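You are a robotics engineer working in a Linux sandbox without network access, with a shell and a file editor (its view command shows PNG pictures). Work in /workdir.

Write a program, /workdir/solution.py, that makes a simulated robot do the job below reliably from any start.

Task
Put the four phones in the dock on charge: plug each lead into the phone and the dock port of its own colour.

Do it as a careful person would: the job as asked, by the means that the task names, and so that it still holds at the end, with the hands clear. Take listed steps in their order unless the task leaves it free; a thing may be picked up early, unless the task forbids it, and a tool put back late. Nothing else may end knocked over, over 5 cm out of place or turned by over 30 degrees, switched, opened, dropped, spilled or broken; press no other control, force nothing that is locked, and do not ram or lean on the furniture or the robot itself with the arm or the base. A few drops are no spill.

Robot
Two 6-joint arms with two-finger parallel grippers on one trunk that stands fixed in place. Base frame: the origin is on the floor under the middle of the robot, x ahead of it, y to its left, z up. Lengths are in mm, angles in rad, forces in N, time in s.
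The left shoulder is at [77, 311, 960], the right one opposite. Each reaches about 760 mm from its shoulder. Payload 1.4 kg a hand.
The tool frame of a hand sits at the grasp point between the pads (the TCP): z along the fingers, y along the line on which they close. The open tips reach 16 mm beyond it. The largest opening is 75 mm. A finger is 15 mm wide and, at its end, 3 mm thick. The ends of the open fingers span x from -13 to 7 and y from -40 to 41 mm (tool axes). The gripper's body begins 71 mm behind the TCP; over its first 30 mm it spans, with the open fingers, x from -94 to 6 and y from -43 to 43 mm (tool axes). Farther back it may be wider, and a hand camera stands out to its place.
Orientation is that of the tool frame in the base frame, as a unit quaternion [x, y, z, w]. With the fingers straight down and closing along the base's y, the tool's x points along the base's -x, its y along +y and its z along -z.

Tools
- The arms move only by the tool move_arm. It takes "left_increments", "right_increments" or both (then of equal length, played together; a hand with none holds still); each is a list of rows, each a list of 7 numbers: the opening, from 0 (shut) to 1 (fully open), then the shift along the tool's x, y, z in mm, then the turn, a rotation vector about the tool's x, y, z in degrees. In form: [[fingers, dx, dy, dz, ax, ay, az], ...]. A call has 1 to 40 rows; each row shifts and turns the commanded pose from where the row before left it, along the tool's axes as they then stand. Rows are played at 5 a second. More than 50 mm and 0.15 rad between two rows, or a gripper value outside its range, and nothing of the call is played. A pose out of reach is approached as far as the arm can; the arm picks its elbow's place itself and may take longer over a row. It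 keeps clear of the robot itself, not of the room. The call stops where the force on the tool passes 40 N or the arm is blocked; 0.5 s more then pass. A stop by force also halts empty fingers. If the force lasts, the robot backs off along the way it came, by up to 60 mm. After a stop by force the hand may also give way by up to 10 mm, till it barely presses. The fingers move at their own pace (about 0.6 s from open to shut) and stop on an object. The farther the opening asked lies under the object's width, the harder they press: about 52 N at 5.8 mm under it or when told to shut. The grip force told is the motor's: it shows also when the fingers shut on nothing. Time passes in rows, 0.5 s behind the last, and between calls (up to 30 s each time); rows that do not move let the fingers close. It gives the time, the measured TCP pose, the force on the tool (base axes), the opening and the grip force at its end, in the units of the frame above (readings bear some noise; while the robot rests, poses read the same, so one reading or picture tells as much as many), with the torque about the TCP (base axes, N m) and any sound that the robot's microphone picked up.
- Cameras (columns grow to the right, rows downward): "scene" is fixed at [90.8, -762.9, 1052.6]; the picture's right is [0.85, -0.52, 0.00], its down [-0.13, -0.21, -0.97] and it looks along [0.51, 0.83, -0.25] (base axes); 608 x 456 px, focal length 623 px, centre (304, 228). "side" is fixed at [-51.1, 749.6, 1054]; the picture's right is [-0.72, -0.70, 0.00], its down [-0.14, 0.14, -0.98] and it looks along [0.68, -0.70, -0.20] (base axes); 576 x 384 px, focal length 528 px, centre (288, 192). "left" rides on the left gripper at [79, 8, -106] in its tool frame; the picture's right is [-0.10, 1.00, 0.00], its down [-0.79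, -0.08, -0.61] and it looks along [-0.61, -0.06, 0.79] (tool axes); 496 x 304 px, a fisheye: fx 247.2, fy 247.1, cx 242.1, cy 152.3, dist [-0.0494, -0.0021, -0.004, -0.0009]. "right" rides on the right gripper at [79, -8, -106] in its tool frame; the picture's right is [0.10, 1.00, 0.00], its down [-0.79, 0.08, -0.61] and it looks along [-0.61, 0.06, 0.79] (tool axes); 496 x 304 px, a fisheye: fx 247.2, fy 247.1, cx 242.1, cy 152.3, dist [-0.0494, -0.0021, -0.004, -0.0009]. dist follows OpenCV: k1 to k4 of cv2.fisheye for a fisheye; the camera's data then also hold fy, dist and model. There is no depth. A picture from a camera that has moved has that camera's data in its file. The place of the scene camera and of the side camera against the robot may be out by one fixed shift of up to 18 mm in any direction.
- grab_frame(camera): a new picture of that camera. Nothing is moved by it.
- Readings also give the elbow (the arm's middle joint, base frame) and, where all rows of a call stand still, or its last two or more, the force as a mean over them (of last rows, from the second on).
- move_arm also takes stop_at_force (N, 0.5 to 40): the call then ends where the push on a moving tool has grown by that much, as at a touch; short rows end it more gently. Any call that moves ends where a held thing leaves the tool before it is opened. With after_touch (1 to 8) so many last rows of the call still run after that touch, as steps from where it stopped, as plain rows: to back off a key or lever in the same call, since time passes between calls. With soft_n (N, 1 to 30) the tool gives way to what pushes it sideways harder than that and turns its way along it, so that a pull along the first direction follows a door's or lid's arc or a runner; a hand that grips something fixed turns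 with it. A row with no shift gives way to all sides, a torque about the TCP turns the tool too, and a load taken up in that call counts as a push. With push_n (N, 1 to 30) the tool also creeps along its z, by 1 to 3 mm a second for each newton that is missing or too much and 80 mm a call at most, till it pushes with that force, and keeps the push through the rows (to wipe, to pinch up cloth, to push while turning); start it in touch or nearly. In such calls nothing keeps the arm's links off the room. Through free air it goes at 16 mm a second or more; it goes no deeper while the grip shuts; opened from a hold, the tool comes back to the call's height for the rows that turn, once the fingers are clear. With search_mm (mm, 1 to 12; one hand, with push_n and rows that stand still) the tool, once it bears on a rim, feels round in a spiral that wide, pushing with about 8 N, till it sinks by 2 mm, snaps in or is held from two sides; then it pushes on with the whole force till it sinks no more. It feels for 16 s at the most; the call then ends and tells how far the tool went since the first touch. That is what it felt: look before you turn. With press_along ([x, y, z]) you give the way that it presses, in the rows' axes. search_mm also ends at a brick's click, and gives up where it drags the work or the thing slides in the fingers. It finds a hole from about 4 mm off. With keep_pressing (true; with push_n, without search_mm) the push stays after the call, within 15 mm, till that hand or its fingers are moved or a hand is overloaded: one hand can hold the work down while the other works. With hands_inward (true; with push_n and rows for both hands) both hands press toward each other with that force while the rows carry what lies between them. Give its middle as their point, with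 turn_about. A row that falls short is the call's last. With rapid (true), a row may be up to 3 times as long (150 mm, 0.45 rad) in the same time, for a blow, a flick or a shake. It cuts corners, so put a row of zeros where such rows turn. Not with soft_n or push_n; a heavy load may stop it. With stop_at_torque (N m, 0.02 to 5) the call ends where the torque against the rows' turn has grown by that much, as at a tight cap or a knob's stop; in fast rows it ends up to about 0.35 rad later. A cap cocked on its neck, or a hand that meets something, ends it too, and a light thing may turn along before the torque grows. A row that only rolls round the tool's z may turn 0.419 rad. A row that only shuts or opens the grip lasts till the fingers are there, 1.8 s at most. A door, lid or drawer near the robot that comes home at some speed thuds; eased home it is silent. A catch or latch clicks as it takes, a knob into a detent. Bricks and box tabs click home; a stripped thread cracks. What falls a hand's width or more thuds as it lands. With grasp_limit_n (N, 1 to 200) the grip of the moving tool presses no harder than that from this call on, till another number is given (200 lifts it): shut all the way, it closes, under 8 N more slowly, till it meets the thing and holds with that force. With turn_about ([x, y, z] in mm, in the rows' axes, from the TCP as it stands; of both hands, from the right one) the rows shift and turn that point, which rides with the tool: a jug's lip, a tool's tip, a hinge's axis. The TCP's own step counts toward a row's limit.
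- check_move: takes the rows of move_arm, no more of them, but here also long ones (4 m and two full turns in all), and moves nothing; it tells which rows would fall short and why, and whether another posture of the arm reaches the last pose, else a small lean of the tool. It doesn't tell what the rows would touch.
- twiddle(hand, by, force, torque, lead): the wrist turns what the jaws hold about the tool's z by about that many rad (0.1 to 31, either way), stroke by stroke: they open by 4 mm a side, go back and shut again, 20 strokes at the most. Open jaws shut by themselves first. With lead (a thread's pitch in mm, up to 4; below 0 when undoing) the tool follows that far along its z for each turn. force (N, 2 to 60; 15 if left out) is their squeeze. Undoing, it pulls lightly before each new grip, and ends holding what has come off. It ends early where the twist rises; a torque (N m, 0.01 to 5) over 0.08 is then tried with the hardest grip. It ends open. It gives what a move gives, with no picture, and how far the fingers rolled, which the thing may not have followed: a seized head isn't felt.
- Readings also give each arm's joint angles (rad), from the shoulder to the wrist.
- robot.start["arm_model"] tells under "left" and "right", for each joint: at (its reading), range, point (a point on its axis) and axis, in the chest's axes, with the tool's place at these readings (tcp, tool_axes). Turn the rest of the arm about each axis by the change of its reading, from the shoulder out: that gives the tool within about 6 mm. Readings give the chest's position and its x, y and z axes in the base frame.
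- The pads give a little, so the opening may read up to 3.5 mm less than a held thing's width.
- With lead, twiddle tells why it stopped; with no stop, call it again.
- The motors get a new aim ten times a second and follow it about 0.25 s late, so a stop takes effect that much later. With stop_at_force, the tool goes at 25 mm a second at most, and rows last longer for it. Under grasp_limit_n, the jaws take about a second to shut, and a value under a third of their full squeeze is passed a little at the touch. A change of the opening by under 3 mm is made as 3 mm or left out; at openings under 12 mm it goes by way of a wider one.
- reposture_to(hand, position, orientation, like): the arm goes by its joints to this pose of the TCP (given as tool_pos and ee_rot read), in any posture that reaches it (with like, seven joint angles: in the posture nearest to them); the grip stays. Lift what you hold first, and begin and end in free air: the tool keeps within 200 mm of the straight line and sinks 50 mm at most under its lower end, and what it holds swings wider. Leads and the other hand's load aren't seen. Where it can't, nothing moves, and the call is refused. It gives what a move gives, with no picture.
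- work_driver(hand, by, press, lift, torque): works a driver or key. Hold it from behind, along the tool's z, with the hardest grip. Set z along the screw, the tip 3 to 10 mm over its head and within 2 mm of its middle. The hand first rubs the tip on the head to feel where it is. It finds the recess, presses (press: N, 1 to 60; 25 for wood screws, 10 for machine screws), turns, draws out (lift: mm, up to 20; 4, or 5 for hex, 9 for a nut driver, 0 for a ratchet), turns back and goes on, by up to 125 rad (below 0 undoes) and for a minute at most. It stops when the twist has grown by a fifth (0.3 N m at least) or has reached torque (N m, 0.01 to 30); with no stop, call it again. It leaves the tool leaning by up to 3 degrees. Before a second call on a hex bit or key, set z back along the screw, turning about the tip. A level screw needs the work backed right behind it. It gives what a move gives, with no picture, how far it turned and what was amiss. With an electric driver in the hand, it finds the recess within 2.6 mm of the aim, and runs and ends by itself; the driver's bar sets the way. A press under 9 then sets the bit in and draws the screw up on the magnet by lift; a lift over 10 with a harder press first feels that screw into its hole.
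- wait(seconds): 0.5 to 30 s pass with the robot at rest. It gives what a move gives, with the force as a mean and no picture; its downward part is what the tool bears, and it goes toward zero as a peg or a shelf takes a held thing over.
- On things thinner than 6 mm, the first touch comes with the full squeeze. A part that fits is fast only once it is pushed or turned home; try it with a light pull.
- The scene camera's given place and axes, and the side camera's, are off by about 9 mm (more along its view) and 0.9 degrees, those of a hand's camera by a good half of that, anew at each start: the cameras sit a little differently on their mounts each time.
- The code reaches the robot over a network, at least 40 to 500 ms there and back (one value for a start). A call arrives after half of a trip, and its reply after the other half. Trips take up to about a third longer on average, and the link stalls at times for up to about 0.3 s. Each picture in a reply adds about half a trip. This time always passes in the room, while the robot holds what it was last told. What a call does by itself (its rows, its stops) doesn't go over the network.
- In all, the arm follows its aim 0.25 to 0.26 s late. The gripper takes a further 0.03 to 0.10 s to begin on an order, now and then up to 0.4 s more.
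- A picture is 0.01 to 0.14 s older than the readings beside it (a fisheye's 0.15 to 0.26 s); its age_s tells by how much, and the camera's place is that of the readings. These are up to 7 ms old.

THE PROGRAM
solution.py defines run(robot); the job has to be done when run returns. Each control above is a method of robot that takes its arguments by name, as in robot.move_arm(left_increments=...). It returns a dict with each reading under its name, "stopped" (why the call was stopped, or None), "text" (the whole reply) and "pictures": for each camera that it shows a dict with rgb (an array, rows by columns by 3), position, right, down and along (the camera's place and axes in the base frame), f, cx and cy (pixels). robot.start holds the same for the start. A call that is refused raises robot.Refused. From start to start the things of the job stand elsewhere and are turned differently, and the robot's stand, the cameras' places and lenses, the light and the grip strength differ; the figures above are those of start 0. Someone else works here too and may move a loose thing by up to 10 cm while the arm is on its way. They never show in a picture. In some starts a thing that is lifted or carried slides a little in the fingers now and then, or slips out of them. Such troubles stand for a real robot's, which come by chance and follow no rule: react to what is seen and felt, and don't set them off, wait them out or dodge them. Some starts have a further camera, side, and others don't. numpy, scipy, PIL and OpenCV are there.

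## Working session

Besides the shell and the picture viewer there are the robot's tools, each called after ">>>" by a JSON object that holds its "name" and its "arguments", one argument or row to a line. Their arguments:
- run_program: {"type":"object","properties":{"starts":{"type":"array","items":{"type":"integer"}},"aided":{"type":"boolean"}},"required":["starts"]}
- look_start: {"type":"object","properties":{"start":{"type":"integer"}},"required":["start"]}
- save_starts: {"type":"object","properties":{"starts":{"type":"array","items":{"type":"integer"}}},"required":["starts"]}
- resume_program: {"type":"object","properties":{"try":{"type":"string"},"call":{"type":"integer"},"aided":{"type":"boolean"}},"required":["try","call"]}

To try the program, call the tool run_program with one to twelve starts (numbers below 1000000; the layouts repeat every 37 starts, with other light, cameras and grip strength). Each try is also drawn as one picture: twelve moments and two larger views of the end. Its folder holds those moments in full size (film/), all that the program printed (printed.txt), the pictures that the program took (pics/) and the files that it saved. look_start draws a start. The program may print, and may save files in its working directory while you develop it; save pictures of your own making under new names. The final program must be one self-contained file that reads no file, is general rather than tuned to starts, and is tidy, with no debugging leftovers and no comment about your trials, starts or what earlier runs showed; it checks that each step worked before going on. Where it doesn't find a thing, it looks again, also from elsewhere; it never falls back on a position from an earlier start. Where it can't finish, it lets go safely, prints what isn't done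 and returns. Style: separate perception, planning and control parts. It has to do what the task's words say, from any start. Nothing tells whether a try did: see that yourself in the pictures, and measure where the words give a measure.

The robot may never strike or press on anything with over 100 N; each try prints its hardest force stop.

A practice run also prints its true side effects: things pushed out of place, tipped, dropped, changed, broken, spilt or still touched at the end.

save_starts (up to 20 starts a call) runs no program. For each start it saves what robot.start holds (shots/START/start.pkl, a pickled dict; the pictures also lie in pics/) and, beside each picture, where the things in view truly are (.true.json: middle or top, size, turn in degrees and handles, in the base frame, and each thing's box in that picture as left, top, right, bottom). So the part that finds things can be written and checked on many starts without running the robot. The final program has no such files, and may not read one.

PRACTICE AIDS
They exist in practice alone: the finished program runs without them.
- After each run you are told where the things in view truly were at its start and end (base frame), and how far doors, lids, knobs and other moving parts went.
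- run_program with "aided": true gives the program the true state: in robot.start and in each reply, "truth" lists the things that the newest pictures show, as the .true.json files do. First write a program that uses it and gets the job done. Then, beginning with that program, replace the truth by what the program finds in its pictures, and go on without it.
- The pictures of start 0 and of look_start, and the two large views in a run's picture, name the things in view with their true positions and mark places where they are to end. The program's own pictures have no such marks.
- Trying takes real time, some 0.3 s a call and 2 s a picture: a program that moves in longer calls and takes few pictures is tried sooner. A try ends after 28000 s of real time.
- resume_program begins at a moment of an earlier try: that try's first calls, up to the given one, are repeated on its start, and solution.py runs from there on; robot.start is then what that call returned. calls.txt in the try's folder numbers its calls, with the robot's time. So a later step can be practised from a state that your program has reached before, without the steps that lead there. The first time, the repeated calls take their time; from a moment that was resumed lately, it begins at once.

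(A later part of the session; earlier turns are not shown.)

```bash
cd /workdir; cat src/e_control.py
```

```text
# ======================================================================================
# Control
# ======================================================================================

HOLD_FORCE = 23.0
# Force and pitch of the pushes on a plug, one after another; the last ones rock a plug that jams.
STRAIGHT_PUSHES = ((6, 0), (10, 0), (13, 0), (15, 0), (17, 0), (19, 0), (21, 0))
ROCKING_PUSHES = ((20, 4), (20, -4), (22, 8), (22, -8), (23, 0))
# A tip that has not gone on into its port at this force stands on the rim.
ENTRY_FORCE = 17
# A hand that is seen this far beyond home has slid along the plug; one that is only felt so far beyond it drives the dock away.
SLIP_LIMIT, GIVE_LIMIT = 4.0, 12.0
AIM_OFFSETS = ((0, -0.3), (0, -1.5), (0, 1.2), (1.5, -0.3), (-1.5, -0.3))
# A hand that touches the bench lies about this much higher than the camera makes it.
TOUCH_HEIGHT = 1.0
# How far the fingertips give way for each newton across them, unseen by the motors.
HAND_GIVE = 0.3
# How far a hand that carries the dock by its wall goes before the dock follows.
PINCH_GIVE = 10.0


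class Arm:
    """One arm with its gripper and camera, moved by true hand poses in the dock frame."""

    def __init__(self, robot, side, dock):
        self.robot, self.side, self.dock = robot, side, dock
        self.sign = 1 if side == "left" else -1
        self.chain = Chain(robot.start, side)
        self.calibration = Calibration(self.chain, level(0, 0, BENCH_HEIGHT))
        self.partner = self.sighting = self.load = self.braced = None
        self.opening, self.adrift = FULL_OPENING, False
        self.note(robot.start)
        self.command = self.read
        self.mount = self.given_mount = invert(self.read) @ Picture(robot.start["pictures"][side]).read_pose

    def note(self, reply):
        tool = frame(Rotation.from_quat(reply[self.side + "_ee_rot"]).as_matrix(), reply[self.side + "_tool_pos"])
        self.read = tool @ frame(origin=TIP_CORNER)
        self.posture = list(reply[self.side + "_joint angles"])
        self.angles = self.chain.inverse(self.read, np.array(self.posture)[Chain.JOINTS])[0]
        self.width = reply[self.side + "_gripper_width"]
        self.force = np.array(reply[self.side + "_force"])

    @property
    def hand(self):
        return self.calibration.hand(self.angles)

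    @property
    def shoulder(self):
        return carry(invert(self.calibration.dock), self.chain.points[0])

    @property
    def camera(self):
        return self.hand @ self.mount

    def reading_for(self, hand):
        return self.chain.forward(self.calibration.angles(hand, self.angles)[0])[0]

    def rows_through(self, readings, speed=None):
        """Rows that ease from pose to pose; without a speed, one long row for each."""
        rows, to_tool, angles = [], frame(origin=-TIP_CORNER), self.chain.inverse(self.command, self.angles)[0]
        for start, end in zip([self.command] + readings, readings):
            move = untwist(invert(start @ to_tool) @ end @ to_tool)
            before, angles = angles, self.chain.inverse(end, angles)[0]
            length = max(np.linalg.norm(move[:3]), 6 * np.linalg.norm(move[3:]), 300 * np.abs(angles - before).max())
            count = 1 + int(8 * length / speed) if speed else 1
            shift = move[:3]
            for share in np.diff(-np.cos(np.linspace(0, np.pi, count + 1)) / 2):
                rows.append([self.opening / FULL_OPENING, *(share * shift).tolist(), *(share * move[3:]).tolist()])
                shift = shift @ twist([0, 0, 0, *share * move[3:]])[:3, :3]
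        return rows

    def play(self, readings, speed=60, rest=2):
        """Send the arm through poses as its motors read them, then let it come to rest."""
        rows = self.rows_through(readings, speed) + [[self.opening / FULL_OPENING] + [0.0] * 6] * rest
        for first in range(0, len(rows), 40):
            before = self.read
            reply = self.robot.move_arm(**{self.side + "_increments": rows[first:first + 40]})
            self.note(reply)
            self.dock.hear(reply)
            moved = untwist(invert(before) @ self.read)
            self.calibration.travel(np.linalg.norm(moved[:3]) + 3 * np.linalg.norm(moved[3:]))
            if reply["stopped"] or "out of reach" in reply["text"]:
                for arm in (self, self.partner) if reply["stopped"] else (self,):
                    arm.note(reply)
                    arm.command, arm.adrift = arm.read, True
                raise Trouble(f"the {self.side} arm was held up")
        if readings:
            self.command = readings[-1]

    def anchor(self):
        """After a stop the commanded pose is only roughly known: set it anew, in free air."""
        if self.adrift:
            self.command, self.adrift = self.read, False
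            tool = self.command @ frame(origin=-TIP_CORNER)
            self.note(self.robot.reposture_to(hand=self.side, position=tool[:3, 3].tolist(), like=self.posture,
                                              orientation=Rotation.from_matrix(tool[:3, :3]).as_quat().tolist()))

    def move(self, *hands, speed=100):
        """Go through poses in free air; part of the lag that is left is allowed for from then on."""
        self.play([self.reading_for(hand) for hand in hands], speed, rest=4)
        self.command = shifted(self.command, (self.read[:3, 3] - self.command[:3, 3]) / 2)

    def rise(self):
        """Lift a low hand straight up, leaning it otherwise on the way if the arm needs that."""
        if self.hand[2, 3] < TRAVEL_HEIGHT - 10:
            tops = [at_height(self.hand, TRAVEL_HEIGHT) @ twist([0, 0, 0, 0, turn, 0]) for turn in (0, 10, -10, 20, -20)]
            self.move(next((top for top in tops if self.can_reach(top)), tops[0]), speed=230)

    def fly(self, hand, opening):
        """Go up, across and down to a pose; the fingers open wide only well above the things."""
        if opening > self.opening + 10:
            self.rise()
        self.opening = opening
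        self.move(*route(self.hand, hand), speed=230)

    def spans(self, hand):
        """Whether the joints get to a pose with the elbow still bent and none at its end."""
        angles, miss = self.calibration.angles(hand, self.angles)
        return miss < 0.5 and angles[2] > 0.3 and np.abs(angles[:, None] - self.chain.limits).min() > 0.06

    def can_reach(self, *hands):
        """Whether the arm gets through these poses without meeting the robot itself."""
        if not all(self.spans(hand) for hand in hands):
            return False
        rows = self.rows_through([self.reading_for(hand) for hand in hands])
        return "fall short" not in self.robot.check_move(**{self.side + "_increments": rows})["text"]

    def fly_near(self, hand):
        """Go with open fingers to a high pose, or as near to it as the arm gets with ease."""
        self.rise()
        easy = (self.shoulder + (330, -self.sign * 40, 0) - hand[:3, 3]) * (1, 1, 0)
        for share, lean in sorted(itertools.product(np.arange(0, 1, 0.08), range(0, 31, 3)), key=lambda way: way[0] + way[1] / 40):
            nearer = shifted(hand, share * easy) @ twist([0, 0, 0, 0, -lean, 0])
            if self.spans(shifted(nearer, (20, 0, 0))) and self.can_reach(*route(self.hand, nearer)):
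                return self.fly(nearer, FULL_OPENING)
        raise Trouble(f"the {self.side} arm has no way to go")

    def brace(self):
        """Before bearing on something, note the command and by how much the joints trail it."""
        self.braced = self.command, self.chain.inverse(self.command, self.angles)[0] - self.angles

    def press(self, hand, force, point=(0, 0, 0)):
        """Bear with a force at a point of the hand, which is to have this pose under it.

        The joints are springs: each is aimed on by its unloaded lag and by its share of the load.
        """
        force = self.calibration.dock[:3, :3] @ force
        load = self.chain.forward(self.angles)[1].T @ np.r_[force, np.cross(self.read[:3, :3] @ point, force)]
        aim = self.calibration.angles(hand, self.angles)[0] + self.braced[1] + load / Chain.STIFFNESS
        self.play([self.chain.forward(aim)[0]])

    def ease_off(self, shift):
        """If the arm bears on something, take it back to where it was braced, and on by a shift."""
        if self.braced:
            command, self.braced = self.braced[0], None
            self.calibration.loosen_dock(1.5)
            self.play([shifted(command, self.calibration.dock[:3, :3] @ shift)], speed=50)

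    def set_opening(self, opening):
        self.opening, self.load = opening, None
        self.play([], rest=3)

    def settle(self, hand, point=(0, 0, 0), tolerance=(1.0, 1.0, 1.0), tries=5):
        """Work off the joints' lag until a point of the hand is where this pose puts it, or meets something."""
        free = self.force
        for _ in range(tries):
            miss = carry(hand, point) - carry(self.hand, point)
            there = np.all(np.abs(miss) < tolerance) and np.linalg.norm(untwist(invert(hand) @ self.hand)[3:]) < 1.2
            if there or np.linalg.norm(self.force - free) > 14:
                return
            self.play([self.reading_for(hand) @ invert(self.read) @ self.command], rest=1)

    def photograph(self):
        reply = self.robot.grab_frame(camera=self.side)
        self.dock.hear(reply)
        picture = Picture(reply["pictures"][self.side])
        picture.hide_fingers(invert(self.mount), self.width)
        if self.load is not None:
            picture.hide(carry(invert(self.mount), self.load))
        return picture

    def look(self, play=0.5):
        """Take a picture; if it shows the dock, learn from it where the hand is."""
        self.calibration.loosen(play)
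        picture, hand = self.photograph(), self.hand
        self.sighting = fit_dock(picture, hand, self.mount, self.calibration.doubt(self.angles),
                                 self.dock.paints, self.dock.plug_boxes())
        if self.sighting:
            self.calibration.absorb(self.angles, hand @ twist(self.sighting.values), self.sighting.information)
        return picture


def locate_dock(arm):
    """Find the dock and where the camera sits on the hand, and calibrate the arm on both."""
    pictures = []
    for x, y, z, yaw, tilt in ((330, 90, 200, 0, 15), (330, -20, 220, 0, 20), (380, 120, 200, -10, 25), (300, 200, 240, -15, 10)):
        arm.calibration = Calibration(arm.chain, level(0, 0, BENCH_HEIGHT))
        arm.fly_near(hand_pose((x, arm.sign * y, z), arm.sign * yaw, tilt))
        found = search_dock(arm.photograph(), arm.read @ arm.mount)
        if found is None:
            continue
        arm.calibration = Calibration(arm.chain, found[0])
        mount = None
        while mount is None and len(pictures) < 6:
            arm.fly_near(hand_pose((20 - 15 * len(pictures), arm.sign * (300 + 20 * len(pictures)), 130), 0, 0))
            pictures.append(arm.photograph())
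            mount = find_camera_mount(pictures, arm.given_mount)
        if mount is None:
            break
        arm.mount, arm.dock.paints = mount, found[1]
        sightings = 0
        for x, y, z, yaw, tilt in ((-30, 100, 150, 0, 5), (-20, 30, 130, 0, 15), (-10, 60, 105, 20, 25), (-15, 190, 105, -25, 10)):
            arm.fly_near(hand_pose((x, arm.sign * y, z), arm.sign * yaw, tilt))
            arm.look()
            sightings += arm.sighting is not None
        if sightings >= 3 and arm.sighting:
            return
        pictures = pictures[-1:]
    raise Trouble(f"the {arm.side} camera did not find the dock")


def park(arm):
    """Take the load off the hand, lift it straight up and take it aside."""
    arm.ease_off(2 * X_AXIS)
    aside = hand_pose((20, arm.sign * max(300, arm.sign * arm.shoulder[1]), 150), 0, 5)
    if apart(arm.hand, aside) > 20:
        arm.fly_near(aside)
    arm.anchor()


def slide_dock(arm, start, way, distance, weight=0.0):
    """Take the braced hand along a way till the dock, met at start, has slid so far, pushing no harder than it takes.

    A hand that bears some of the dock's weight keeps its height. Another gives way upwards, since
    bearing down would make the dock stick and then lurch.
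    """
    force, lift, gone = 2.0, weight, (arm.hand - start)[:3, 3] @ way
    while gone - HAND_GIVE * force < distance - 2 and force < 30 and (arm.width > 1 or not weight):
        rise = 0 if weight else np.clip(arm.hand[2, 3] - start[2, 3], -4, 10)
        arm.press(shifted(start, (gone + 2) * way + rise * Z_AXIS), force * way + lift * Z_AXIS)
        step = (arm.hand - start)[:3, 3] @ way - gone
        gone += step
        force += 2.0 * (step < 1.5) - 1.0 * (step > 3.5)
        lift = weight or np.clip(lift + 0.5 * (arm.force[2] + 2), -5, 16)
    arm.ease_off((gone - HAND_GIVE * force) * way)


def push_dock(arm, touching, way, distance):
    """Slide the dock with shut fingers that meet it at this pose."""
    before = shifted(touching, -7 * way)
    if not arm.can_reach(*route(arm.hand, before)):
        raise Trouble("there is no room to push the dock")
    arm.fly(at_height(before, 75), 0)
    sight_dock(arm)
    arm.move(before, speed=60)
    arm.brace()
    slide_dock(arm, touching, way, distance)
    park(arm)


def lift_dock(arm, distance):
    """Take the dock's rear wall by the corner, raise that a little and carry it away from the arm's side."""
    hand = hand_pose((DOCK_DEPTH - 2.5, arm.sign * (DOCK_HALF_WIDTH - 8.5), RAIL_TOP - 3), -arm.sign * 90, 10)
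    above, way = shifted(hand, 10 * Z_AXIS), -arm.sign * Y_AXIS
    if not arm.can_reach(*route(arm.hand, hand)):
        raise Trouble("the dock's corner is out of reach")
    arm.fly(shifted(hand, 25 * way + 30 * Z_AXIS), FULL_OPENING)
    arm.opening = 18
    for _ in range(2):
        arm.look()
        arm.move(above)
        arm.settle(above, tolerance=(0.6, 0.6, 1))
    arm.brace()
    for height, force in ((5, 0), (1, 0), (0, 3), (0, 6)):
        arm.press(shifted(hand, height * Z_AXIS), -force * Z_AXIS)
    try:
        arm.set_opening(0)
        if not 3 < arm.width < 9:
            raise Trouble("the fingers missed the dock's wall")
        hand = arm.hand
        for force in (0, 6, 10, 13, 16, 19, 22):
            arm.press(at_height(hand, arm.hand[2, 3] + 1), force * Z_AXIS)
            if arm.hand[2, 3] - hand[2, 3] > 5 + HAND_GIVE * force:
                break
        slide_dock(arm, at_height(hand, arm.hand[2, 3]), way, distance + PINCH_GIVE, force)
    finally:
        arm.set_opening(18)
    park(arm)


def seat_phones(arm):
    """With open fingers, push the two phones on the arm's side back against the dock's rear wall."""
    touching = hand_pose((-10, arm.sign * RAILS_Y[1], PHONE_PORT_Z - 5), 0, 30)
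    before = shifted(touching, -14 * X_AXIS)
    if arm.can_reach(*route(arm.hand, before)):
        arm.fly(at_height(before, 75), FULL_OPENING)
        arm.look()
        arm.move(before, speed=60)
        arm.brace()
        for short, force in ((7, 0), (0, 2), (0, 5), (0, 8)):
            arm.press(shifted(touching, -short * X_AXIS), force * X_AXIS)
        park(arm)


def touch_bench(arm, hand):
    """Lower the fingertips from a little above this pose till they stand lightly on the bench."""
    above = shifted(hand, 6 * Z_AXIS)
    arm.move(above, speed=60)
    arm.settle(above)
    lag, free = invert(arm.read) @ arm.command, arm.force[2]
    for height in np.arange(2.0, -15, -2.0):
        before = arm.hand[2, 3]
        arm.play([arm.reading_for(shifted(hand, height * Z_AXIS)) @ lag], rest=1)
        behind, sunk, push = arm.hand[2, 3] - height, before - arm.hand[2, 3], arm.force[2] - free
        if (behind > 2.6 and sunk < 1.2) or (behind > 1 and push > 10):
            for relief in arm.hand[2, 3] + np.array([-1.0, 0.0, 1.0]):
                if arm.force[2] - free > 8 and relief > height:
                    arm.play([arm.reading_for(at_height(hand, relief)) @ lag], rest=1)
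            return
    raise Trouble("the fingers did not meet the bench")


def pick_up(arm, grip):
    """Take a lying plug from just above it. Returns its pose in the hand."""
    shape, paint, pose = grip.plug.shape, grip.plug.paint, grip.plug.pose
    stance = invert(flat(pose)) @ grip.hand
    hand = flat(pose) @ level(-2.5, 0, 0) @ stance
    for tries_left in (2, 1, 0):
        touch_bench(arm, hand)
        picture = arm.look()
        pose = at_height(pose, arm.hand[2, 3] - hand[2, 3] - TOUCH_HEIGHT + shape.height / 2)
        refined = refine_plug(picture, arm.camera, shape, paint, pose)
        if refined is not None:
            pose = refined
        elif paint_shown(picture, arm.camera, shape, paint, pose) < 0.5:
            raise Trouble("the plug is not between the fingers")
        hand = flat(pose) @ stance
        miss = (arm.hand[:3, 3] - hand[:3, 3]) @ flat(pose)[:3, :3]
        if (abs(miss[0]) < 2 and abs(miss[1]) < 3) or not tries_left:
            break
        arm.move(shifted(arm.hand, 6 * Z_AXIS), speed=60)
    # The closing pads turn the plug in line with them and draw it to their middle.
    bench = flat(arm.hand, arm.hand[2, 3] - hand[2, 3] - TOUCH_HEIGHT) @ invert(flat(stance))
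    held = invert(arm.hand) @ bench @ level(-miss[0], 0, shape.height / 2)
    close_on(arm, shape, held, play=1.8 if grip.kind == PLUG_IN else 6.0)
    return held


def close_on(arm, shape, held, play=1.8):
    """Shut the fingers on a plug; open them again unless they feel its width."""
    opening = arm.opening
    arm.set_opening(0)
    width = arm.width
    if abs(width - (shape.width - 1.2)) > play:
        arm.set_opening(opening)
        raise Trouble(f"the grip closed to {width:.1f} mm on the {shape.name} plug")
    arm.load = plug_hull(shape, held)


def pinch_cord(arm, grip):
    """Take the cord of a lying plug from just above it."""
    site = flat(grip.hand)
    found = BenchMap(arm.look(), arm.camera, arm.dock.boxes(), site[:3, 3], 50).cord_near(grip.plug.paint, site)
    if found is None:
        raise Trouble("the cord is not where it was")
    hand = found @ invert(site) @ grip.hand
    if clearance(carry(hand, hand_hull(grip.opening)), arm.dock.boxes()) < 1:
        raise Trouble("the cord lies too near the dock")
    touch_bench(arm, hand)
    arm.set_opening(0)


def put_down(arm, way):
    """Set down what the fingers hold at the end of a way, and lift them clear of it."""
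    try:
        arm.move(*way[:-1])
        touch_bench(arm, way[-1])
    finally:
        arm.set_opening(arm.width + 10)
        arm.move(shifted(arm.hand, HOVER_HEIGHT * Z_AXIS))


def rake(arm, way):
    """From just above the first pose of a way, draw the shut fingertips lightly over the bench."""
    arm.look()
    touch_bench(arm, way[0])
    lag, rise = invert(arm.read) @ arm.command, (arm.hand[2, 3] - way[0][2, 3]) * Z_AXIS
    arm.play([arm.reading_for(shifted(hand, rise)) @ lag for hand in way[1:]], speed=80)
    arm.move(shifted(arm.hand, HOVER_HEIGHT * Z_AXIS))


def check_hold(arm, shape):
    if arm.width < shape.width - 4:
        raise Trouble("the plug slipped out of the fingers")


def sight_dock(arm):
    """A picture that shows the dock where it is expected."""
    for play in (0.5, 2.0):
        picture = arm.look(play)
        if arm.sighting:
            return picture
    raise Trouble("the dock is not where it was")


def examine_plug(arm, shape, paint, held, port):
    """The pose that a plug has in the hand now, after it was taken as held."""
    check_hold(arm, shape)
    now = find_held_plug(arm.look(), arm.mount, shape, paint, held)
    if now is None:
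        raise Trouble("the plug does not show between the fingers")
    if np.linalg.norm(untwist(invert(held) @ now)[3:]) > 15 or not can_plug_in(arm, shape, now, port):
        raise Trouble("the plug has tipped in the fingers")
    arm.load = plug_hull(shape, now)
    return now


def hold_dock(arm, port_y):
    """Press the dock down with shut fingers, so that it stays put while a plug is pushed in."""
    hand = next((pose for pose in hold_poses(arm, port_y) if arm.can_reach(*route(arm.hand, pose))), None)
    if hand is None:
        raise Trouble("the other hand cannot reach the dock to hold it")
    above = shifted(hand, 16 * Z_AXIS)
    arm.fly(above, 0)
    arm.look()
    arm.settle(above, tolerance=(3, 1, 3))
    arm.brace()
    for share in (0, 0.5, 1):
        arm.press(at_height(hand, min(RAIL_TOP, arm.hand[2, 3])), -share * HOLD_FORCE * Z_AXIS)
    if arm.force[2] < HOLD_FORCE / 3:
        raise Trouble("the holding hand does not bear on the dock")


def line_up(arm, shape, held, aim):
    """Bring the tip of the held plug onto the axis of a port, then just before it.

    Returns False if it meets the dock too early, as a plug does that has slid forward in the fingers.
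    """
    gap = max(5.0, -carry(arm.hand @ held, shape.tip * X_AXIS)[0])
    arm.move(*(before_port(aim, shape, distance) @ invert(held) for distance in (gap, 5.0)), speed=60)
    sight_dock(arm)
    goal = before_port(aim, shape, 2.0) @ invert(held)
    for _ in range(6):
        arm.settle(goal, carry(held, shape.tip * X_AXIS), (1.0, 0.4, 0.4), tries=3)
        check_hold(arm, shape)
        sight_dock(arm)
        miss = untwist(invert(aim) @ arm.hand @ held @ level(shape.tip + 2.0, 0, 0))
        if np.all(np.abs(miss) < (1.5, 0.6, 0.7, 1.5, 1.5, 1.5)):
            break
    return miss[0] > -2


def push_in(arm, shape, held, aim, pushes):
    """Creep along a port till the plug's tip meets something, push with growing force till it
    snaps home, then take the force off. Returns whether the tip went into the port."""
    tip, snaps = carry(held, shape.tip * X_AXIS), arm.dock.snaps

    def place():
        return carry(invert(aim) @ arm.hand, tip)

    def depth():
        return place()[0]

    def hand_for(goal, pitch=0, aside=(0, 0)):
        return aim @ twist([0, *aside, 0, pitch, 0]) @ level(goal - shape.tip, 0, 0) @ invert(held)

    for goal in depth() + np.arange(1.5, 7, 1.5):
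        arm.brace()
        depths = [depth()]
        arm.settle(hand_for(goal), tip, (0.6, 0.4, 0.4), tries=2)
        if depth() < goal - 1 or depth() > 3:
            break
    calibration, entered, trim = copy.deepcopy(arm.calibration), depth() > 4, np.zeros(3)
    with contextlib.suppress(Trouble):
        for force, pitch in pushes:
            if pitch and depths[-1] > shape.tip - 0.7:
                break
            # The port guides the plug: the hand follows it rather than bear against its sides.
            aside, push = np.clip(place()[1:], (-1.5, -2.5), (1.5, 0.5)), np.array([force, 0, -2.0 * entered])
            arm.press(hand_for(np.clip(depths[-1], 0, shape.tip) + 1.5, pitch, aside), push + trim, tip)
            if arm.dock.snaps > snaps:
                break
            arm.look(1.5)
            if arm.sighting or depth() > shape.tip + GIVE_LIMIT:
                depths.append(depth())
                if depths[-1] > shape.tip + SLIP_LIMIT:
                    entered &= not arm.sighting
                    break
                entered |= depths[-1] > min(max(depths[1], 0) + 1.2, 4.5)
                if force >= ENTRY_FORCE and not entered:
                    break
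            # Make up for what the felt push lacks; a hand that bears upwards would tip the plug and jam it.
            lacking = push + arm.force @ arm.calibration.dock[:3, :3]
            trim = np.clip(trim + 0.6 * (lacking - np.clip(lacking, -1.5, 1.5)), (0, 0, -18), (9, 0, 0))
    if arm.dock.snaps > snaps:
        entered, depths[1:] = True, [shape.tip]
    arm.calibration = calibration
    # The joints' friction leaves the fingers a little high when the load comes off.
    arm.ease_off((depths[-1] - depths[0] if entered else -2, 0, -1))
    return entered


def insert(arm, shape, paint, held, port):
    """Plug the held plug in, trying again a little aside where it meets the rim."""
    plain_view = arm.hand
    for y, z in AIM_OFFSETS:
        aim = shifted(port, (0, y, z))
        now = examine_plug(arm, shape, paint, held, port)
        if not line_up(arm, shape, now, aim):
            arm.move(before_port(aim, shape, 10) @ invert(now), plain_view, speed=60)
            break
        if push_in(arm, shape, now, aim, STRAIGHT_PUSHES + ROCKING_PUSHES):
            return
        arm.move(before_port(aim, shape, 5) @ invert(now), plain_view, speed=60)
        arm.settle(plain_view, tolerance=(3, 5, 3), tries=2)
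    raise Trouble("the plug would not go in")


def grasp_in_port(arm, shape, pose):
    """Take hold of a plug that stands part way in its port. Returns its pose in the hand."""
    held = holding(shape, GRIP_TILTS[shape][-1])
    hand = pose @ invert(held)
    for height in (60, 14):
        arm.fly(shifted(hand, height * Z_AXIS), shape.width + 8)
        arm.look()
    sight_dock(arm)
    arm.move(hand, speed=60)
    arm.settle(hand)
    close_on(arm, shape, held)
    return held
```

```bash
cd /workdir; cat src/d_planning.py
```

```text
# ======================================================================================
# Planning
# ======================================================================================

TRAVEL_HEIGHT = 105.0
HOVER_HEIGHT = 28.0
SHOVE_HEIGHT, SLIDE_HEIGHT = 3.0, 12.0
DRAG_HEIGHTS = (22.0, 42.0, 72.0)
CORD_WIDTH, CORD_OPENING = 4.0, 16.0
# The fingers must lean back far enough to clear the dock's front when the plug is home.
GRIP_TILTS = {WIDE: (30, 26, 23), SLIM: (30, 24, 18, 12)}
# Other leans fit into tighter places, but serve only to shift the plug.
SHIFT_TILTS, SHIFT_ROLLS = (18, 30, 6, -8, 40), (0, 9, -9, 17, -17)
# The bench's edge runs straight across before the robot; things are set down no farther than this before the dock's middle.
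BENCH_MARGIN = 78.0

# A way to go on with a lying plug: take it to plug it in, or move it by its body, by a pinch on its
# cord or by a hook in the cord's bend. It holds the hand's pose on the bench, its opening and, for a move, the poses after that.
PLUG_IN, SHIFT, PULL, HOOK = "plug in", "shift", "pull", "hook"
Grip = namedtuple("Grip", "kind plug hand opening way", defaults=(None,))


def route(start, end):
    """Hand poses that lead up, across and down from one pose to another."""
    if np.linalg.norm(start[:2, 3] - end[:2, 3]) < 30:
        return [end]
    return [at_height(pose, TRAVEL_HEIGHT) for pose in (start, end) if pose[2, 3] < TRAVEL_HEIGHT - 5] + [end]


@functools.lru_cache(maxsize=None)
def hand_hull(opening):
    """Points on the outside of the fingers and of the camera, in the hand frame."""
    points = [(72, 0, -122) + 26 * unit(np.array(way, float)) for way in itertools.product((-1, 0, 1), repeat=3)]
    for depth in np.arange(0, 75, 3.0):
        far, thick = (np.interp(depth, -FINGER_SECTIONS[:, 0], FINGER_SECTIONS[:, k]) for k in (1, 2))
        points += [(share * far, side * (opening / 2 + out * thick), -depth) for side in (1, -1)
                   for share, out in ((0, 0), (0, 0.5), (0, 1), (0.25, 1), (0.5, 1), (0.75, 0.5), (1, 0), (0.5, 0))]
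    return np.array(points)


def plug_hull(shape, pose):
    """Points on the outside of a plug."""
    body = itertools.product((-shape.length, 0), (shape.width / 2, -shape.width / 2), (shape.height / 2, -shape.height / 2))
    tip = itertools.product((shape.tip,), (shape.width / 3, -shape.width / 3), (2, -2))
    return carry(pose, [*body, *tip])


def loaded_hull(shape, held, opening):
    """Points on the outside of the hand and of the plug in it."""
    return np.vstack([hand_hull(opening), plug_hull(shape, held)])


def sweep(hands, points):
    """Where points of the hand get to on a way through these poses."""
    moves = [(start, untwist(invert(start) @ end)) for start, end in zip(hands, hands[1:])]
    return np.vstack([carry(start @ twist(share * move), points) for start, move in moves for share in np.linspace(0, 1, 20)])


def clearance(points, boxes):
    """The least distance of points from boxes and from the room under them."""
    gaps = [np.maximum(0, np.maximum(np.r_[low[:2], -np.inf] - points, points - high)) for low, high in boxes]
    return min((np.linalg.norm(gap, axis=-1).min() for gap in gaps), default=np.inf)


def is_crowded(bench, paint, site, width, opening):
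    """Whether other cord lies where the fingers come down and close on a thing of this width."""
    zone = np.array([[x, side * y, 0] for x in range(-3, 13, 2) for y in np.arange(width / 2, opening / 2 + 4) for side in (1, -1)])
    shown = bench.at(carry(site, zone))
    shown[np.abs(zone[:, 1]) < width / 2 + 5, paint] = 0
    return (shown * (shown > 0.2)).sum(axis=1).mean() > 0.03


def grip_site(pose, shape):
    """Where the fingertips' corner takes a plug: low, just ahead of its rear."""
    return flat(pose @ level(4 - shape.length, 0, 0), pose[2, 3] - shape.height / 2)


def holding(shape, tilt):
    """The pose of a plug in a hand that took it as planned."""
    return invert(hand_at(grip_site(np.eye(4), shape), tilt))


def before_port(port, shape, gap):
    """The pose of a plug whose tip is this far from its port."""
    return shifted(port, (-shape.tip - gap, 0, 0))


def port_approach(shape, port, tilt, gap):
    """The pose of a hand that holds a plug as planned, this far before its port."""
    return before_port(port, shape, gap) @ invert(holding(shape, tilt))


def serves(arm, shape, port):
    """Whether an arm reaches far enough to push a plug home."""
    return arm.spans(shifted(port @ invert(holding(shape, GRIP_TILTS[shape][0])), 5 * X_AXIS))


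def plan_room(arms):
    """How far the dock has to go back for the hands to fit between it and the robot; arms are given by slot."""
    fitting = {}
    for distance in (0, 10, 20, 30):
        hands = [(arm, port_approach(WIDE, port_pose(slot, WIDE), GRIP_TILTS[WIDE][0], gap - distance))
                 for slot, arm in enumerate(arms) for gap in (5, 16)]
        fitting[distance] = sum(arm.can_reach(*route(arm.hand, hand)) for arm, hand in hands)
        if fitting[distance] == len(hands):
            break
    return max(fitting, key=fitting.get)


def plan_grip(arm, plug, port, fussy):
    """A grip on a lying plug that serves to plug it into its port, or None."""
    site = flat(grip_site(plug.pose, plug.shape))
    openings = [opening for opening in (plug.shape.width + 14, plug.shape.width + 9)
                if not (fussy and is_crowded(plug.bench, plug.paint, site, plug.shape.width, opening))]
    for gap, tilt in itertools.product((10, 4), GRIP_TILTS[plug.shape]):
        hand = hand_at(site, tilt)
        fitting = [opening for opening in openings if clearance(carry(hand, hand_hull(opening)), arm.dock.boxes()) > 2.5]
        if fitting and arm.spans(port @ invert(holding(plug.shape, tilt))) \
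                and arm.can_reach(*route(arm.hand, hand), *route(hand, port_approach(plug.shape, port, tilt, gap))):
            return Grip(PLUG_IN, plug, hand, fitting[0])
    return None


def follow_plug(arm, grip, plug):
    """The same grip on its plug as that is seen now; None if the plug is far from where the grip was planned."""
    if plug is None or apart(plug.pose, grip.plug.pose) > 10 or abs(heading(invert(plug.pose) @ grip.plug.pose)) > 15:
        return None
    hand = flat(plug.pose) @ invert(flat(grip.plug.pose)) @ grip.hand
    if clearance(carry(hand, hand_hull(grip.opening)), arm.dock.boxes()) < 1 or not arm.can_reach(hand):
        return None
    return grip._replace(plug=plug, hand=hand)


def tight_hands(arm, plug, sites, width, opening, fussy):
    """A few hand poses on the bench, at these sites, that keep clear of the dock; the roomy and plain ones first."""
    hull, options = hand_hull(opening), []
    for index, site in enumerate(sites):
        if fussy and is_crowded(plug.bench, plug.paint, site, width, opening):
            continue
        for tilt, roll in itertools.product(SHIFT_TILTS, SHIFT_ROLLS):
            hand = hand_at(site, tilt, roll)
            hand = shifted(hand, -carry(hand, hull)[:, 2].min() * Z_AXIS)
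            room = clearance(carry(hand, hull), arm.dock.boxes())
            if room > 2.5:
                options.append((index / len(sites) + abs(roll) / 9 + (tilt > 30) - min(room, 6.5) / 2, hand))
    hands = (hand for _, hand in sorted(options, key=lambda option: option[0]) if arm.spans(shifted(hand, 10 * X_AXIS)))
    return itertools.islice((hand for hand in itertools.islice(hands, 25) if arm.can_reach(*route(arm.hand, hand))), 3)


def retaking(shape, spot):
    return spot @ invert(holding(shape, GRIP_TILTS[shape][1]))


def is_over_bench(arm, hand):
    return (arm.calibration.dock[:3, :3] @ hand[:3, 3])[0] > -BENCH_MARGIN


def is_easy(arm, shape, spot):
    """Whether a plug that lies here can be taken for plugging in with room and reach to spare."""
    hand = retaking(shape, spot)
    return is_over_bench(arm, hand) and clearance(carry(hand, hand_hull(shape.width + 9)), arm.dock.boxes()) > 8 \
        and arm.spans(shifted(hand, 25 * X_AXIS))


def low_way(arm, hand, end, hull, heights):
    """Hand poses that lead past the dock to an end pose, at the first of these heights that serves; or None."""
    boxes = arm.dock.boxes()
    margin = min(2, clearance(carry(hand, hull), boxes) - 0.5)
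    step = end[:3, 3] - hand[:3, 3]
    for height, turns in itertools.product(heights, ([], [shifted(hand, min(0, step[0]) * X_AXIS)], [shifted(hand, step * Y_AXIS)])):
        way = [at_height(pose, end[2, 3] + height) for pose in (hand, *turns, end)] + [end]
        if clearance(sweep([hand] + way, hull), boxes) > margin:
            return way if arm.can_reach(*way) else None
    return None


def way_to_spot(arm, taker, shape, hand, end, spot, hull, heights):
    """A low way to an end pose; None unless the plug is then easy for the taker to take at its spot."""
    way = is_over_bench(arm, end) and is_easy(taker, shape, spot) and low_way(arm, hand, end, hull, heights)
    return way if way and (taker is not arm or arm.can_reach(*way, shifted(retaking(shape, spot), -8 * X_AXIS))) else None


def free_steps(plug, others, fussy):
    """Shifts along the bench, the shortest first, that take a plug neither across nor onto its
    lead's other end and, if fussy, not onto other leads."""
    zone = carry(plug.pose, [[x, y, 0] for x in range(-30, 10, 3) for y in range(-18, 19, 3)])
    strands = np.array([carry(other.pose, -x * X_AXIS) for other in others for x in range(-10, 130, 5)]).reshape(-1, 1, 3)
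    steps = [np.array([x, y, 0.0]) for x in range(-195, 31, 15) for y in range(-90, 91, 15) if np.hypot(x, y) > 20]
    for step in sorted(steps, key=np.linalg.norm):
        covered = np.vstack([zone + step, middle_of(plug) + np.outer(np.linspace(0, 1, 40), step)])
        if np.all(np.linalg.norm((strands - covered)[..., :2], axis=-1) > 4) \
                and not (fussy and np.delete(plug.bench.at(zone + step), plug.paint, axis=1).sum(axis=1).mean() > 0.02):
            yield step


def plan_shift(arm, taker, plug, others, fussy):
    """A grip on a plug's body, from either end, and a way to a spot where it is easier to take; or None.

    A plug that lies too near the dock is shoved away from it so low that the fingers push its neighbours aside.
    """
    shape, opening = plug.shape, plug.shape.width + 9
    lying = flat(plug.pose, shape.height / 2)
    sites = [flat(lying @ level(x, 0, 0, turn)) for x, turn in ((4 - shape.length, 0), (-12, 0), (-4, 180), (12 - shape.length, 180))]
    shoves = [] if is_easy(arm, shape, lying) else [(x, y * np.sign(lying[1, 3]), 0) for x in (0, -20, -40) for y in range(10, 36, 5)]
    steps = [(step, SHOVE_HEIGHT) for step in shoves] + [(step, SLIDE_HEIGHT) for step in free_steps(plug, others, fussy)]
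    for hand in tight_hands(arm, plug, sites, shape.width, opening, fussy):
        held = invert(hand) @ lying
        for limit, (step, height) in itertools.product((55, 25), steps):
            spot = level(*lying[:3, 3] + step, np.clip(heading(lying), -limit, limit))
            way = way_to_spot(arm, taker, shape, hand, spot @ invert(held), spot, loaded_hull(shape, held, opening), [height])
            if way:
                return Grip(SHIFT, plug, hand, opening, way)
    return None


def plan_draw(arm, taker, plug, others, fussy, kind):
    """A pinch on a plug's cord or a hook in its bend, and a way that draws the plug to where it is easier to take; or None."""
    lying = flat(plug.pose, plug.shape.height / 2)
    cord = plug.bench.follow_cord(plug.paint, plug.pose, plug.shape)
    if kind == PULL:
        sites = [site for site in cord[2:18:2] if abs(heading(invert(lying) @ site)) < 40]
        width, opening, height, slack = CORD_WIDTH, CORD_OPENING, SLIDE_HEIGHT, 20
    else:
        sites, width, opening, height, slack = hook_sites(arm, lying, cord), 0, 0, 0, 35
    steps = [step for step in free_steps(plug, others, fussy) if unit(step) @ lying[:3, 0] < -0.65]
    for hand in tight_hands(arm, plug, sites, width, opening, fussy):
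        for step in steps:
            end = shifted(hand, step + slack * unit(step))
            way = way_to_spot(arm, taker, plug.shape, hand, end, shifted(lying, step), hand_hull(opening), [height])
            if way:
                return Grip(kind, plug, hand, opening, way)
    return None


def hook_sites(arm, lying, cord):
    """Sites just inside the bend of the cord that leads from a lying plug; none if it does not turn back."""
    points = carry(invert(lying), [site[:3, 3] for site in cord])
    bend = points[points[:, 0] < points[:, 0].min() + 6]
    if points[-1, 0] < bend[:, 0].max() + 10:
        return []
    inside = carry(lying, bend.mean(axis=0) + 14 * X_AXIS)
    return [level(*inside[:2], 0, yaw) for yaw in (heading(lying), bearing(arm.shoulder, inside))]


def plan_lift(arm, plug):
    """A pinch on the bend of a lead, and a way that lifts all of it off the bench and lays it down farther out; or None."""
    ahead = flat(plug.pose)[:3, 0]
    bend = min(plug.bench.follow_cord(plug.paint, plug.pose, plug.shape), key=lambda site: site[:3, 3] @ ahead)
    for hand in tight_hands(arm, plug, [bend, bend @ level(0, 0, 0, 180)], CORD_WIDTH, CORD_OPENING, False):
        rise = [shifted(hand, along * ahead + height * Z_AXIS) for along, height in ((0, 0), (15, 60), (65, 140), (125, 200))]
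        for back, out in ((40, 120), (0, 120), (0, 90)):
            step = (-back, arm.sign * out, 0) @ arm.calibration.dock[:3, :3]
            way = rise[1:] + [shifted(pose, step) for pose in reversed(rise)]
            if (not back or is_over_bench(arm, way[-1])) and arm.can_reach(*route(arm.hand, hand), *way):
                return Grip(PULL, plug, hand, CORD_OPENING, way)
    return None


def run_under_dock(plugs):
    """How far under the dock's side the cords behind these lying plugs run, at the most, and at which x."""
    strands = [carry(plug.pose, -length * X_AXIS) for plug in plugs for length in range(26, 150, 4)]
    return max(((DOCK_HALF_WIDTH - abs(y), x) for x, y, _ in strands if 0 < x < DOCK_DEPTH), default=(-np.inf, 0))


def plan_comb(arm, slot, shape):
    """Hand poses that run shut fingers along the cord of a plugged plug, so that the lead's
    other end comes out beside the dock; or None."""
    port_y = port_pose(slot, shape)[1, 3]
    side = np.sign(port_y)
    boxes = DOCK_BOXES + arm.dock.plug_boxes(cord=4) + arm.dock.plug_boxes(cord=45, but=(slot, shape))
    for x, tilt in itertools.product((-46, -52, -58, -64), (30, 23)):
        way = [hand_pose(point, 0, tilt) for point in
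               ((x, port_y - side * 30, 0), (x, side * (DOCK_HALF_WIDTH + 35), 0), (20, port_y + side * 300, 0))]
        if clearance(sweep(way, hand_hull(0)), boxes) > 3 and arm.can_reach(*route(arm.hand, way[0]), *way[1:]):
            return way
    return None


def plan_rest(arm, shape, held, port):
    """Hand poses that lay the held plug down where it is easy to take again: aside of its port, so that
    its cord lies slack, or else close by."""
    hand, hull, side = arm.hand, loaded_hull(shape, held, shape.width + 10), np.sign(port[1, 3])
    steps = sorted(itertools.product((0, -15, -30), side * np.arange(-45, 241, 15)), key=np.linalg.norm)
    spots = [shifted(at_height(hand @ held, shape.height / 2), (x, y, 0)) for x, y in steps]
    if hand[0, 3] < 20 and abs(hand[1, 3]) < DOCK_HALF_WIDTH + 60:
        spots[:0] = [level(x, port[1, 3] + side * y, shape.height / 2, side * np.sign(y) * yaw)
                     for y in (90, 120, 150, -90) for x in (-50, -38, -20, 0) for yaw in (55, 70)]
    ways = (way_to_spot(arm, arm, shape, hand, at_height(spot @ invert(held), 0), spot, hull,
                        (max(hand[2, 3], SLIDE_HEIGHT), DRAG_HEIGHTS[-1])) for spot in spots)
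    return next(filter(None, ways), [at_height(hand, SLIDE_HEIGHT), at_height(hand, 0)])


def port_views(sign, port_y):
    """Hand poses from which the camera looks steeply down on a plugged plug."""
    return [hand_pose((x, port_y + sign * y, z), 0, tilt) for x, y, z, tilt in ((-10, 0, 115, -15), (-10, 30, 115, -5), (-20, -20, 130, -15))]


def survey_poses(port_y, tethered):
    """Hand poses from which to look for a lead, the likeliest first."""
    sign = np.sign(port_y)
    front = [(-20, port_y + sign * 30, 140, -15), (-20, sign * 240, 140, -15), (-70, port_y - sign * 40, 170, -15)]
    side = [(35, sign * 280, 150, 0), (110, sign * 235, 150, 10), (110, sign * 340, 150, 10), (0, sign * 400, 170, -10),
            (190, sign * 190, 150, 20), (190, sign * 300, 170, 20), (110, sign * 440, 170, 10)]
    near = [(-100, sign * 300, 150, 0), (-120, port_y, 150, 0), (-90, sign * 430, 170, 0)]
    views = front + side + near[:2] if tethered else side[:3] + front[:2] + near[:1] + side[3:] + near[1:]
    return [hand_pose((x, y, z), 0, tilt) for x, y, z, tilt in views]


def drag_way(pose, goal, sign, height, yaw, swing):
    """Poses of a plug, low over the bench, from where it lay around the dock's corner to a goal.

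    Swinging wide of the corner keeps the lead's other plug clear of it.
    """
    way = [at_height(pose, height)]
    lane = sign * (DOCK_HALF_WIDTH + 65)
    x, y = pose[:2, 3]
    if x > -5:
        way += [level(min(x, max(x - 30, DOCK_DEPTH + 40)), sign * max(sign * y, sign * lane), height, yaw),
                level(goal[0, 3] - swing, lane, height, yaw / 2), level(goal[0, 3] - swing, goal[1, 3], height)]
    return way + [at_height(goal, height), goal]


def plan_carry(arm, shape, held, port):
    """Hand poses that bring the held plug near its port, to where the plain front of the dock is
    behind it as the camera sees it."""
    hull, plug, side = loaded_hull(shape, held, shape.width), arm.hand @ held, np.sign(port[1, 3])
    asides = [(0, side * y, 0) for y in (41, -41)] if shape is WIDE else [(0, 0, -18)]
    yaws, swings = (np.clip(heading(plug), -30, 30), 0), (30, 15, 0) if plug[0, 3] > -5 else (0,)
    for aside, height, gap, yaw, swing in itertools.product(asides + [(0, 0, 55)], DRAG_HEIGHTS, (14, 9, 5), yaws, swings):
        stop = shifted(before_port(port, shape, gap), aside)
        way = [pose @ invert(held) for pose in drag_way(plug, stop, side, height, yaw, swing)]
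        onward = way + [before_port(port, shape, 5) @ invert(held)]
        if clearance(sweep(onward, hull), arm.dock.boxes()) > 2 and clearance(sweep(way, hull), arm.dock.plug_boxes(cord=45)) > 7 \
                and arm.can_reach(*onward):
            return way
    raise Trouble("there is no way to the port")


def can_plug_in(arm, shape, held, port):
    """Whether the hand can bring a plug home as it holds it."""
    way = [before_port(port, shape, 5) @ invert(held), port @ invert(held)]
    return clearance(carry(way[1], hand_hull(shape.width)), DOCK_BOXES) > 0 and arm.can_reach(*way)


def hold_poses(arm, port_y):
    """Hand poses that press a rail of the dock down without being in the other hand's way."""
    poses = []
    for y in sorted((y for y in RAILS_Y if arm.sign * (y - port_y) > 120), key=lambda y: abs(abs(y - port_y) - 170)):
        yaw = bearing(arm.shoulder, (70, y))
        poses += [hand_pose((x, y, RAIL_TOP), turn, tilt) for x, turn, tilt in ((70, 0, 10), (70, yaw, 22), (50, yaw, 35), (40, yaw, 45))]
    return poses
```

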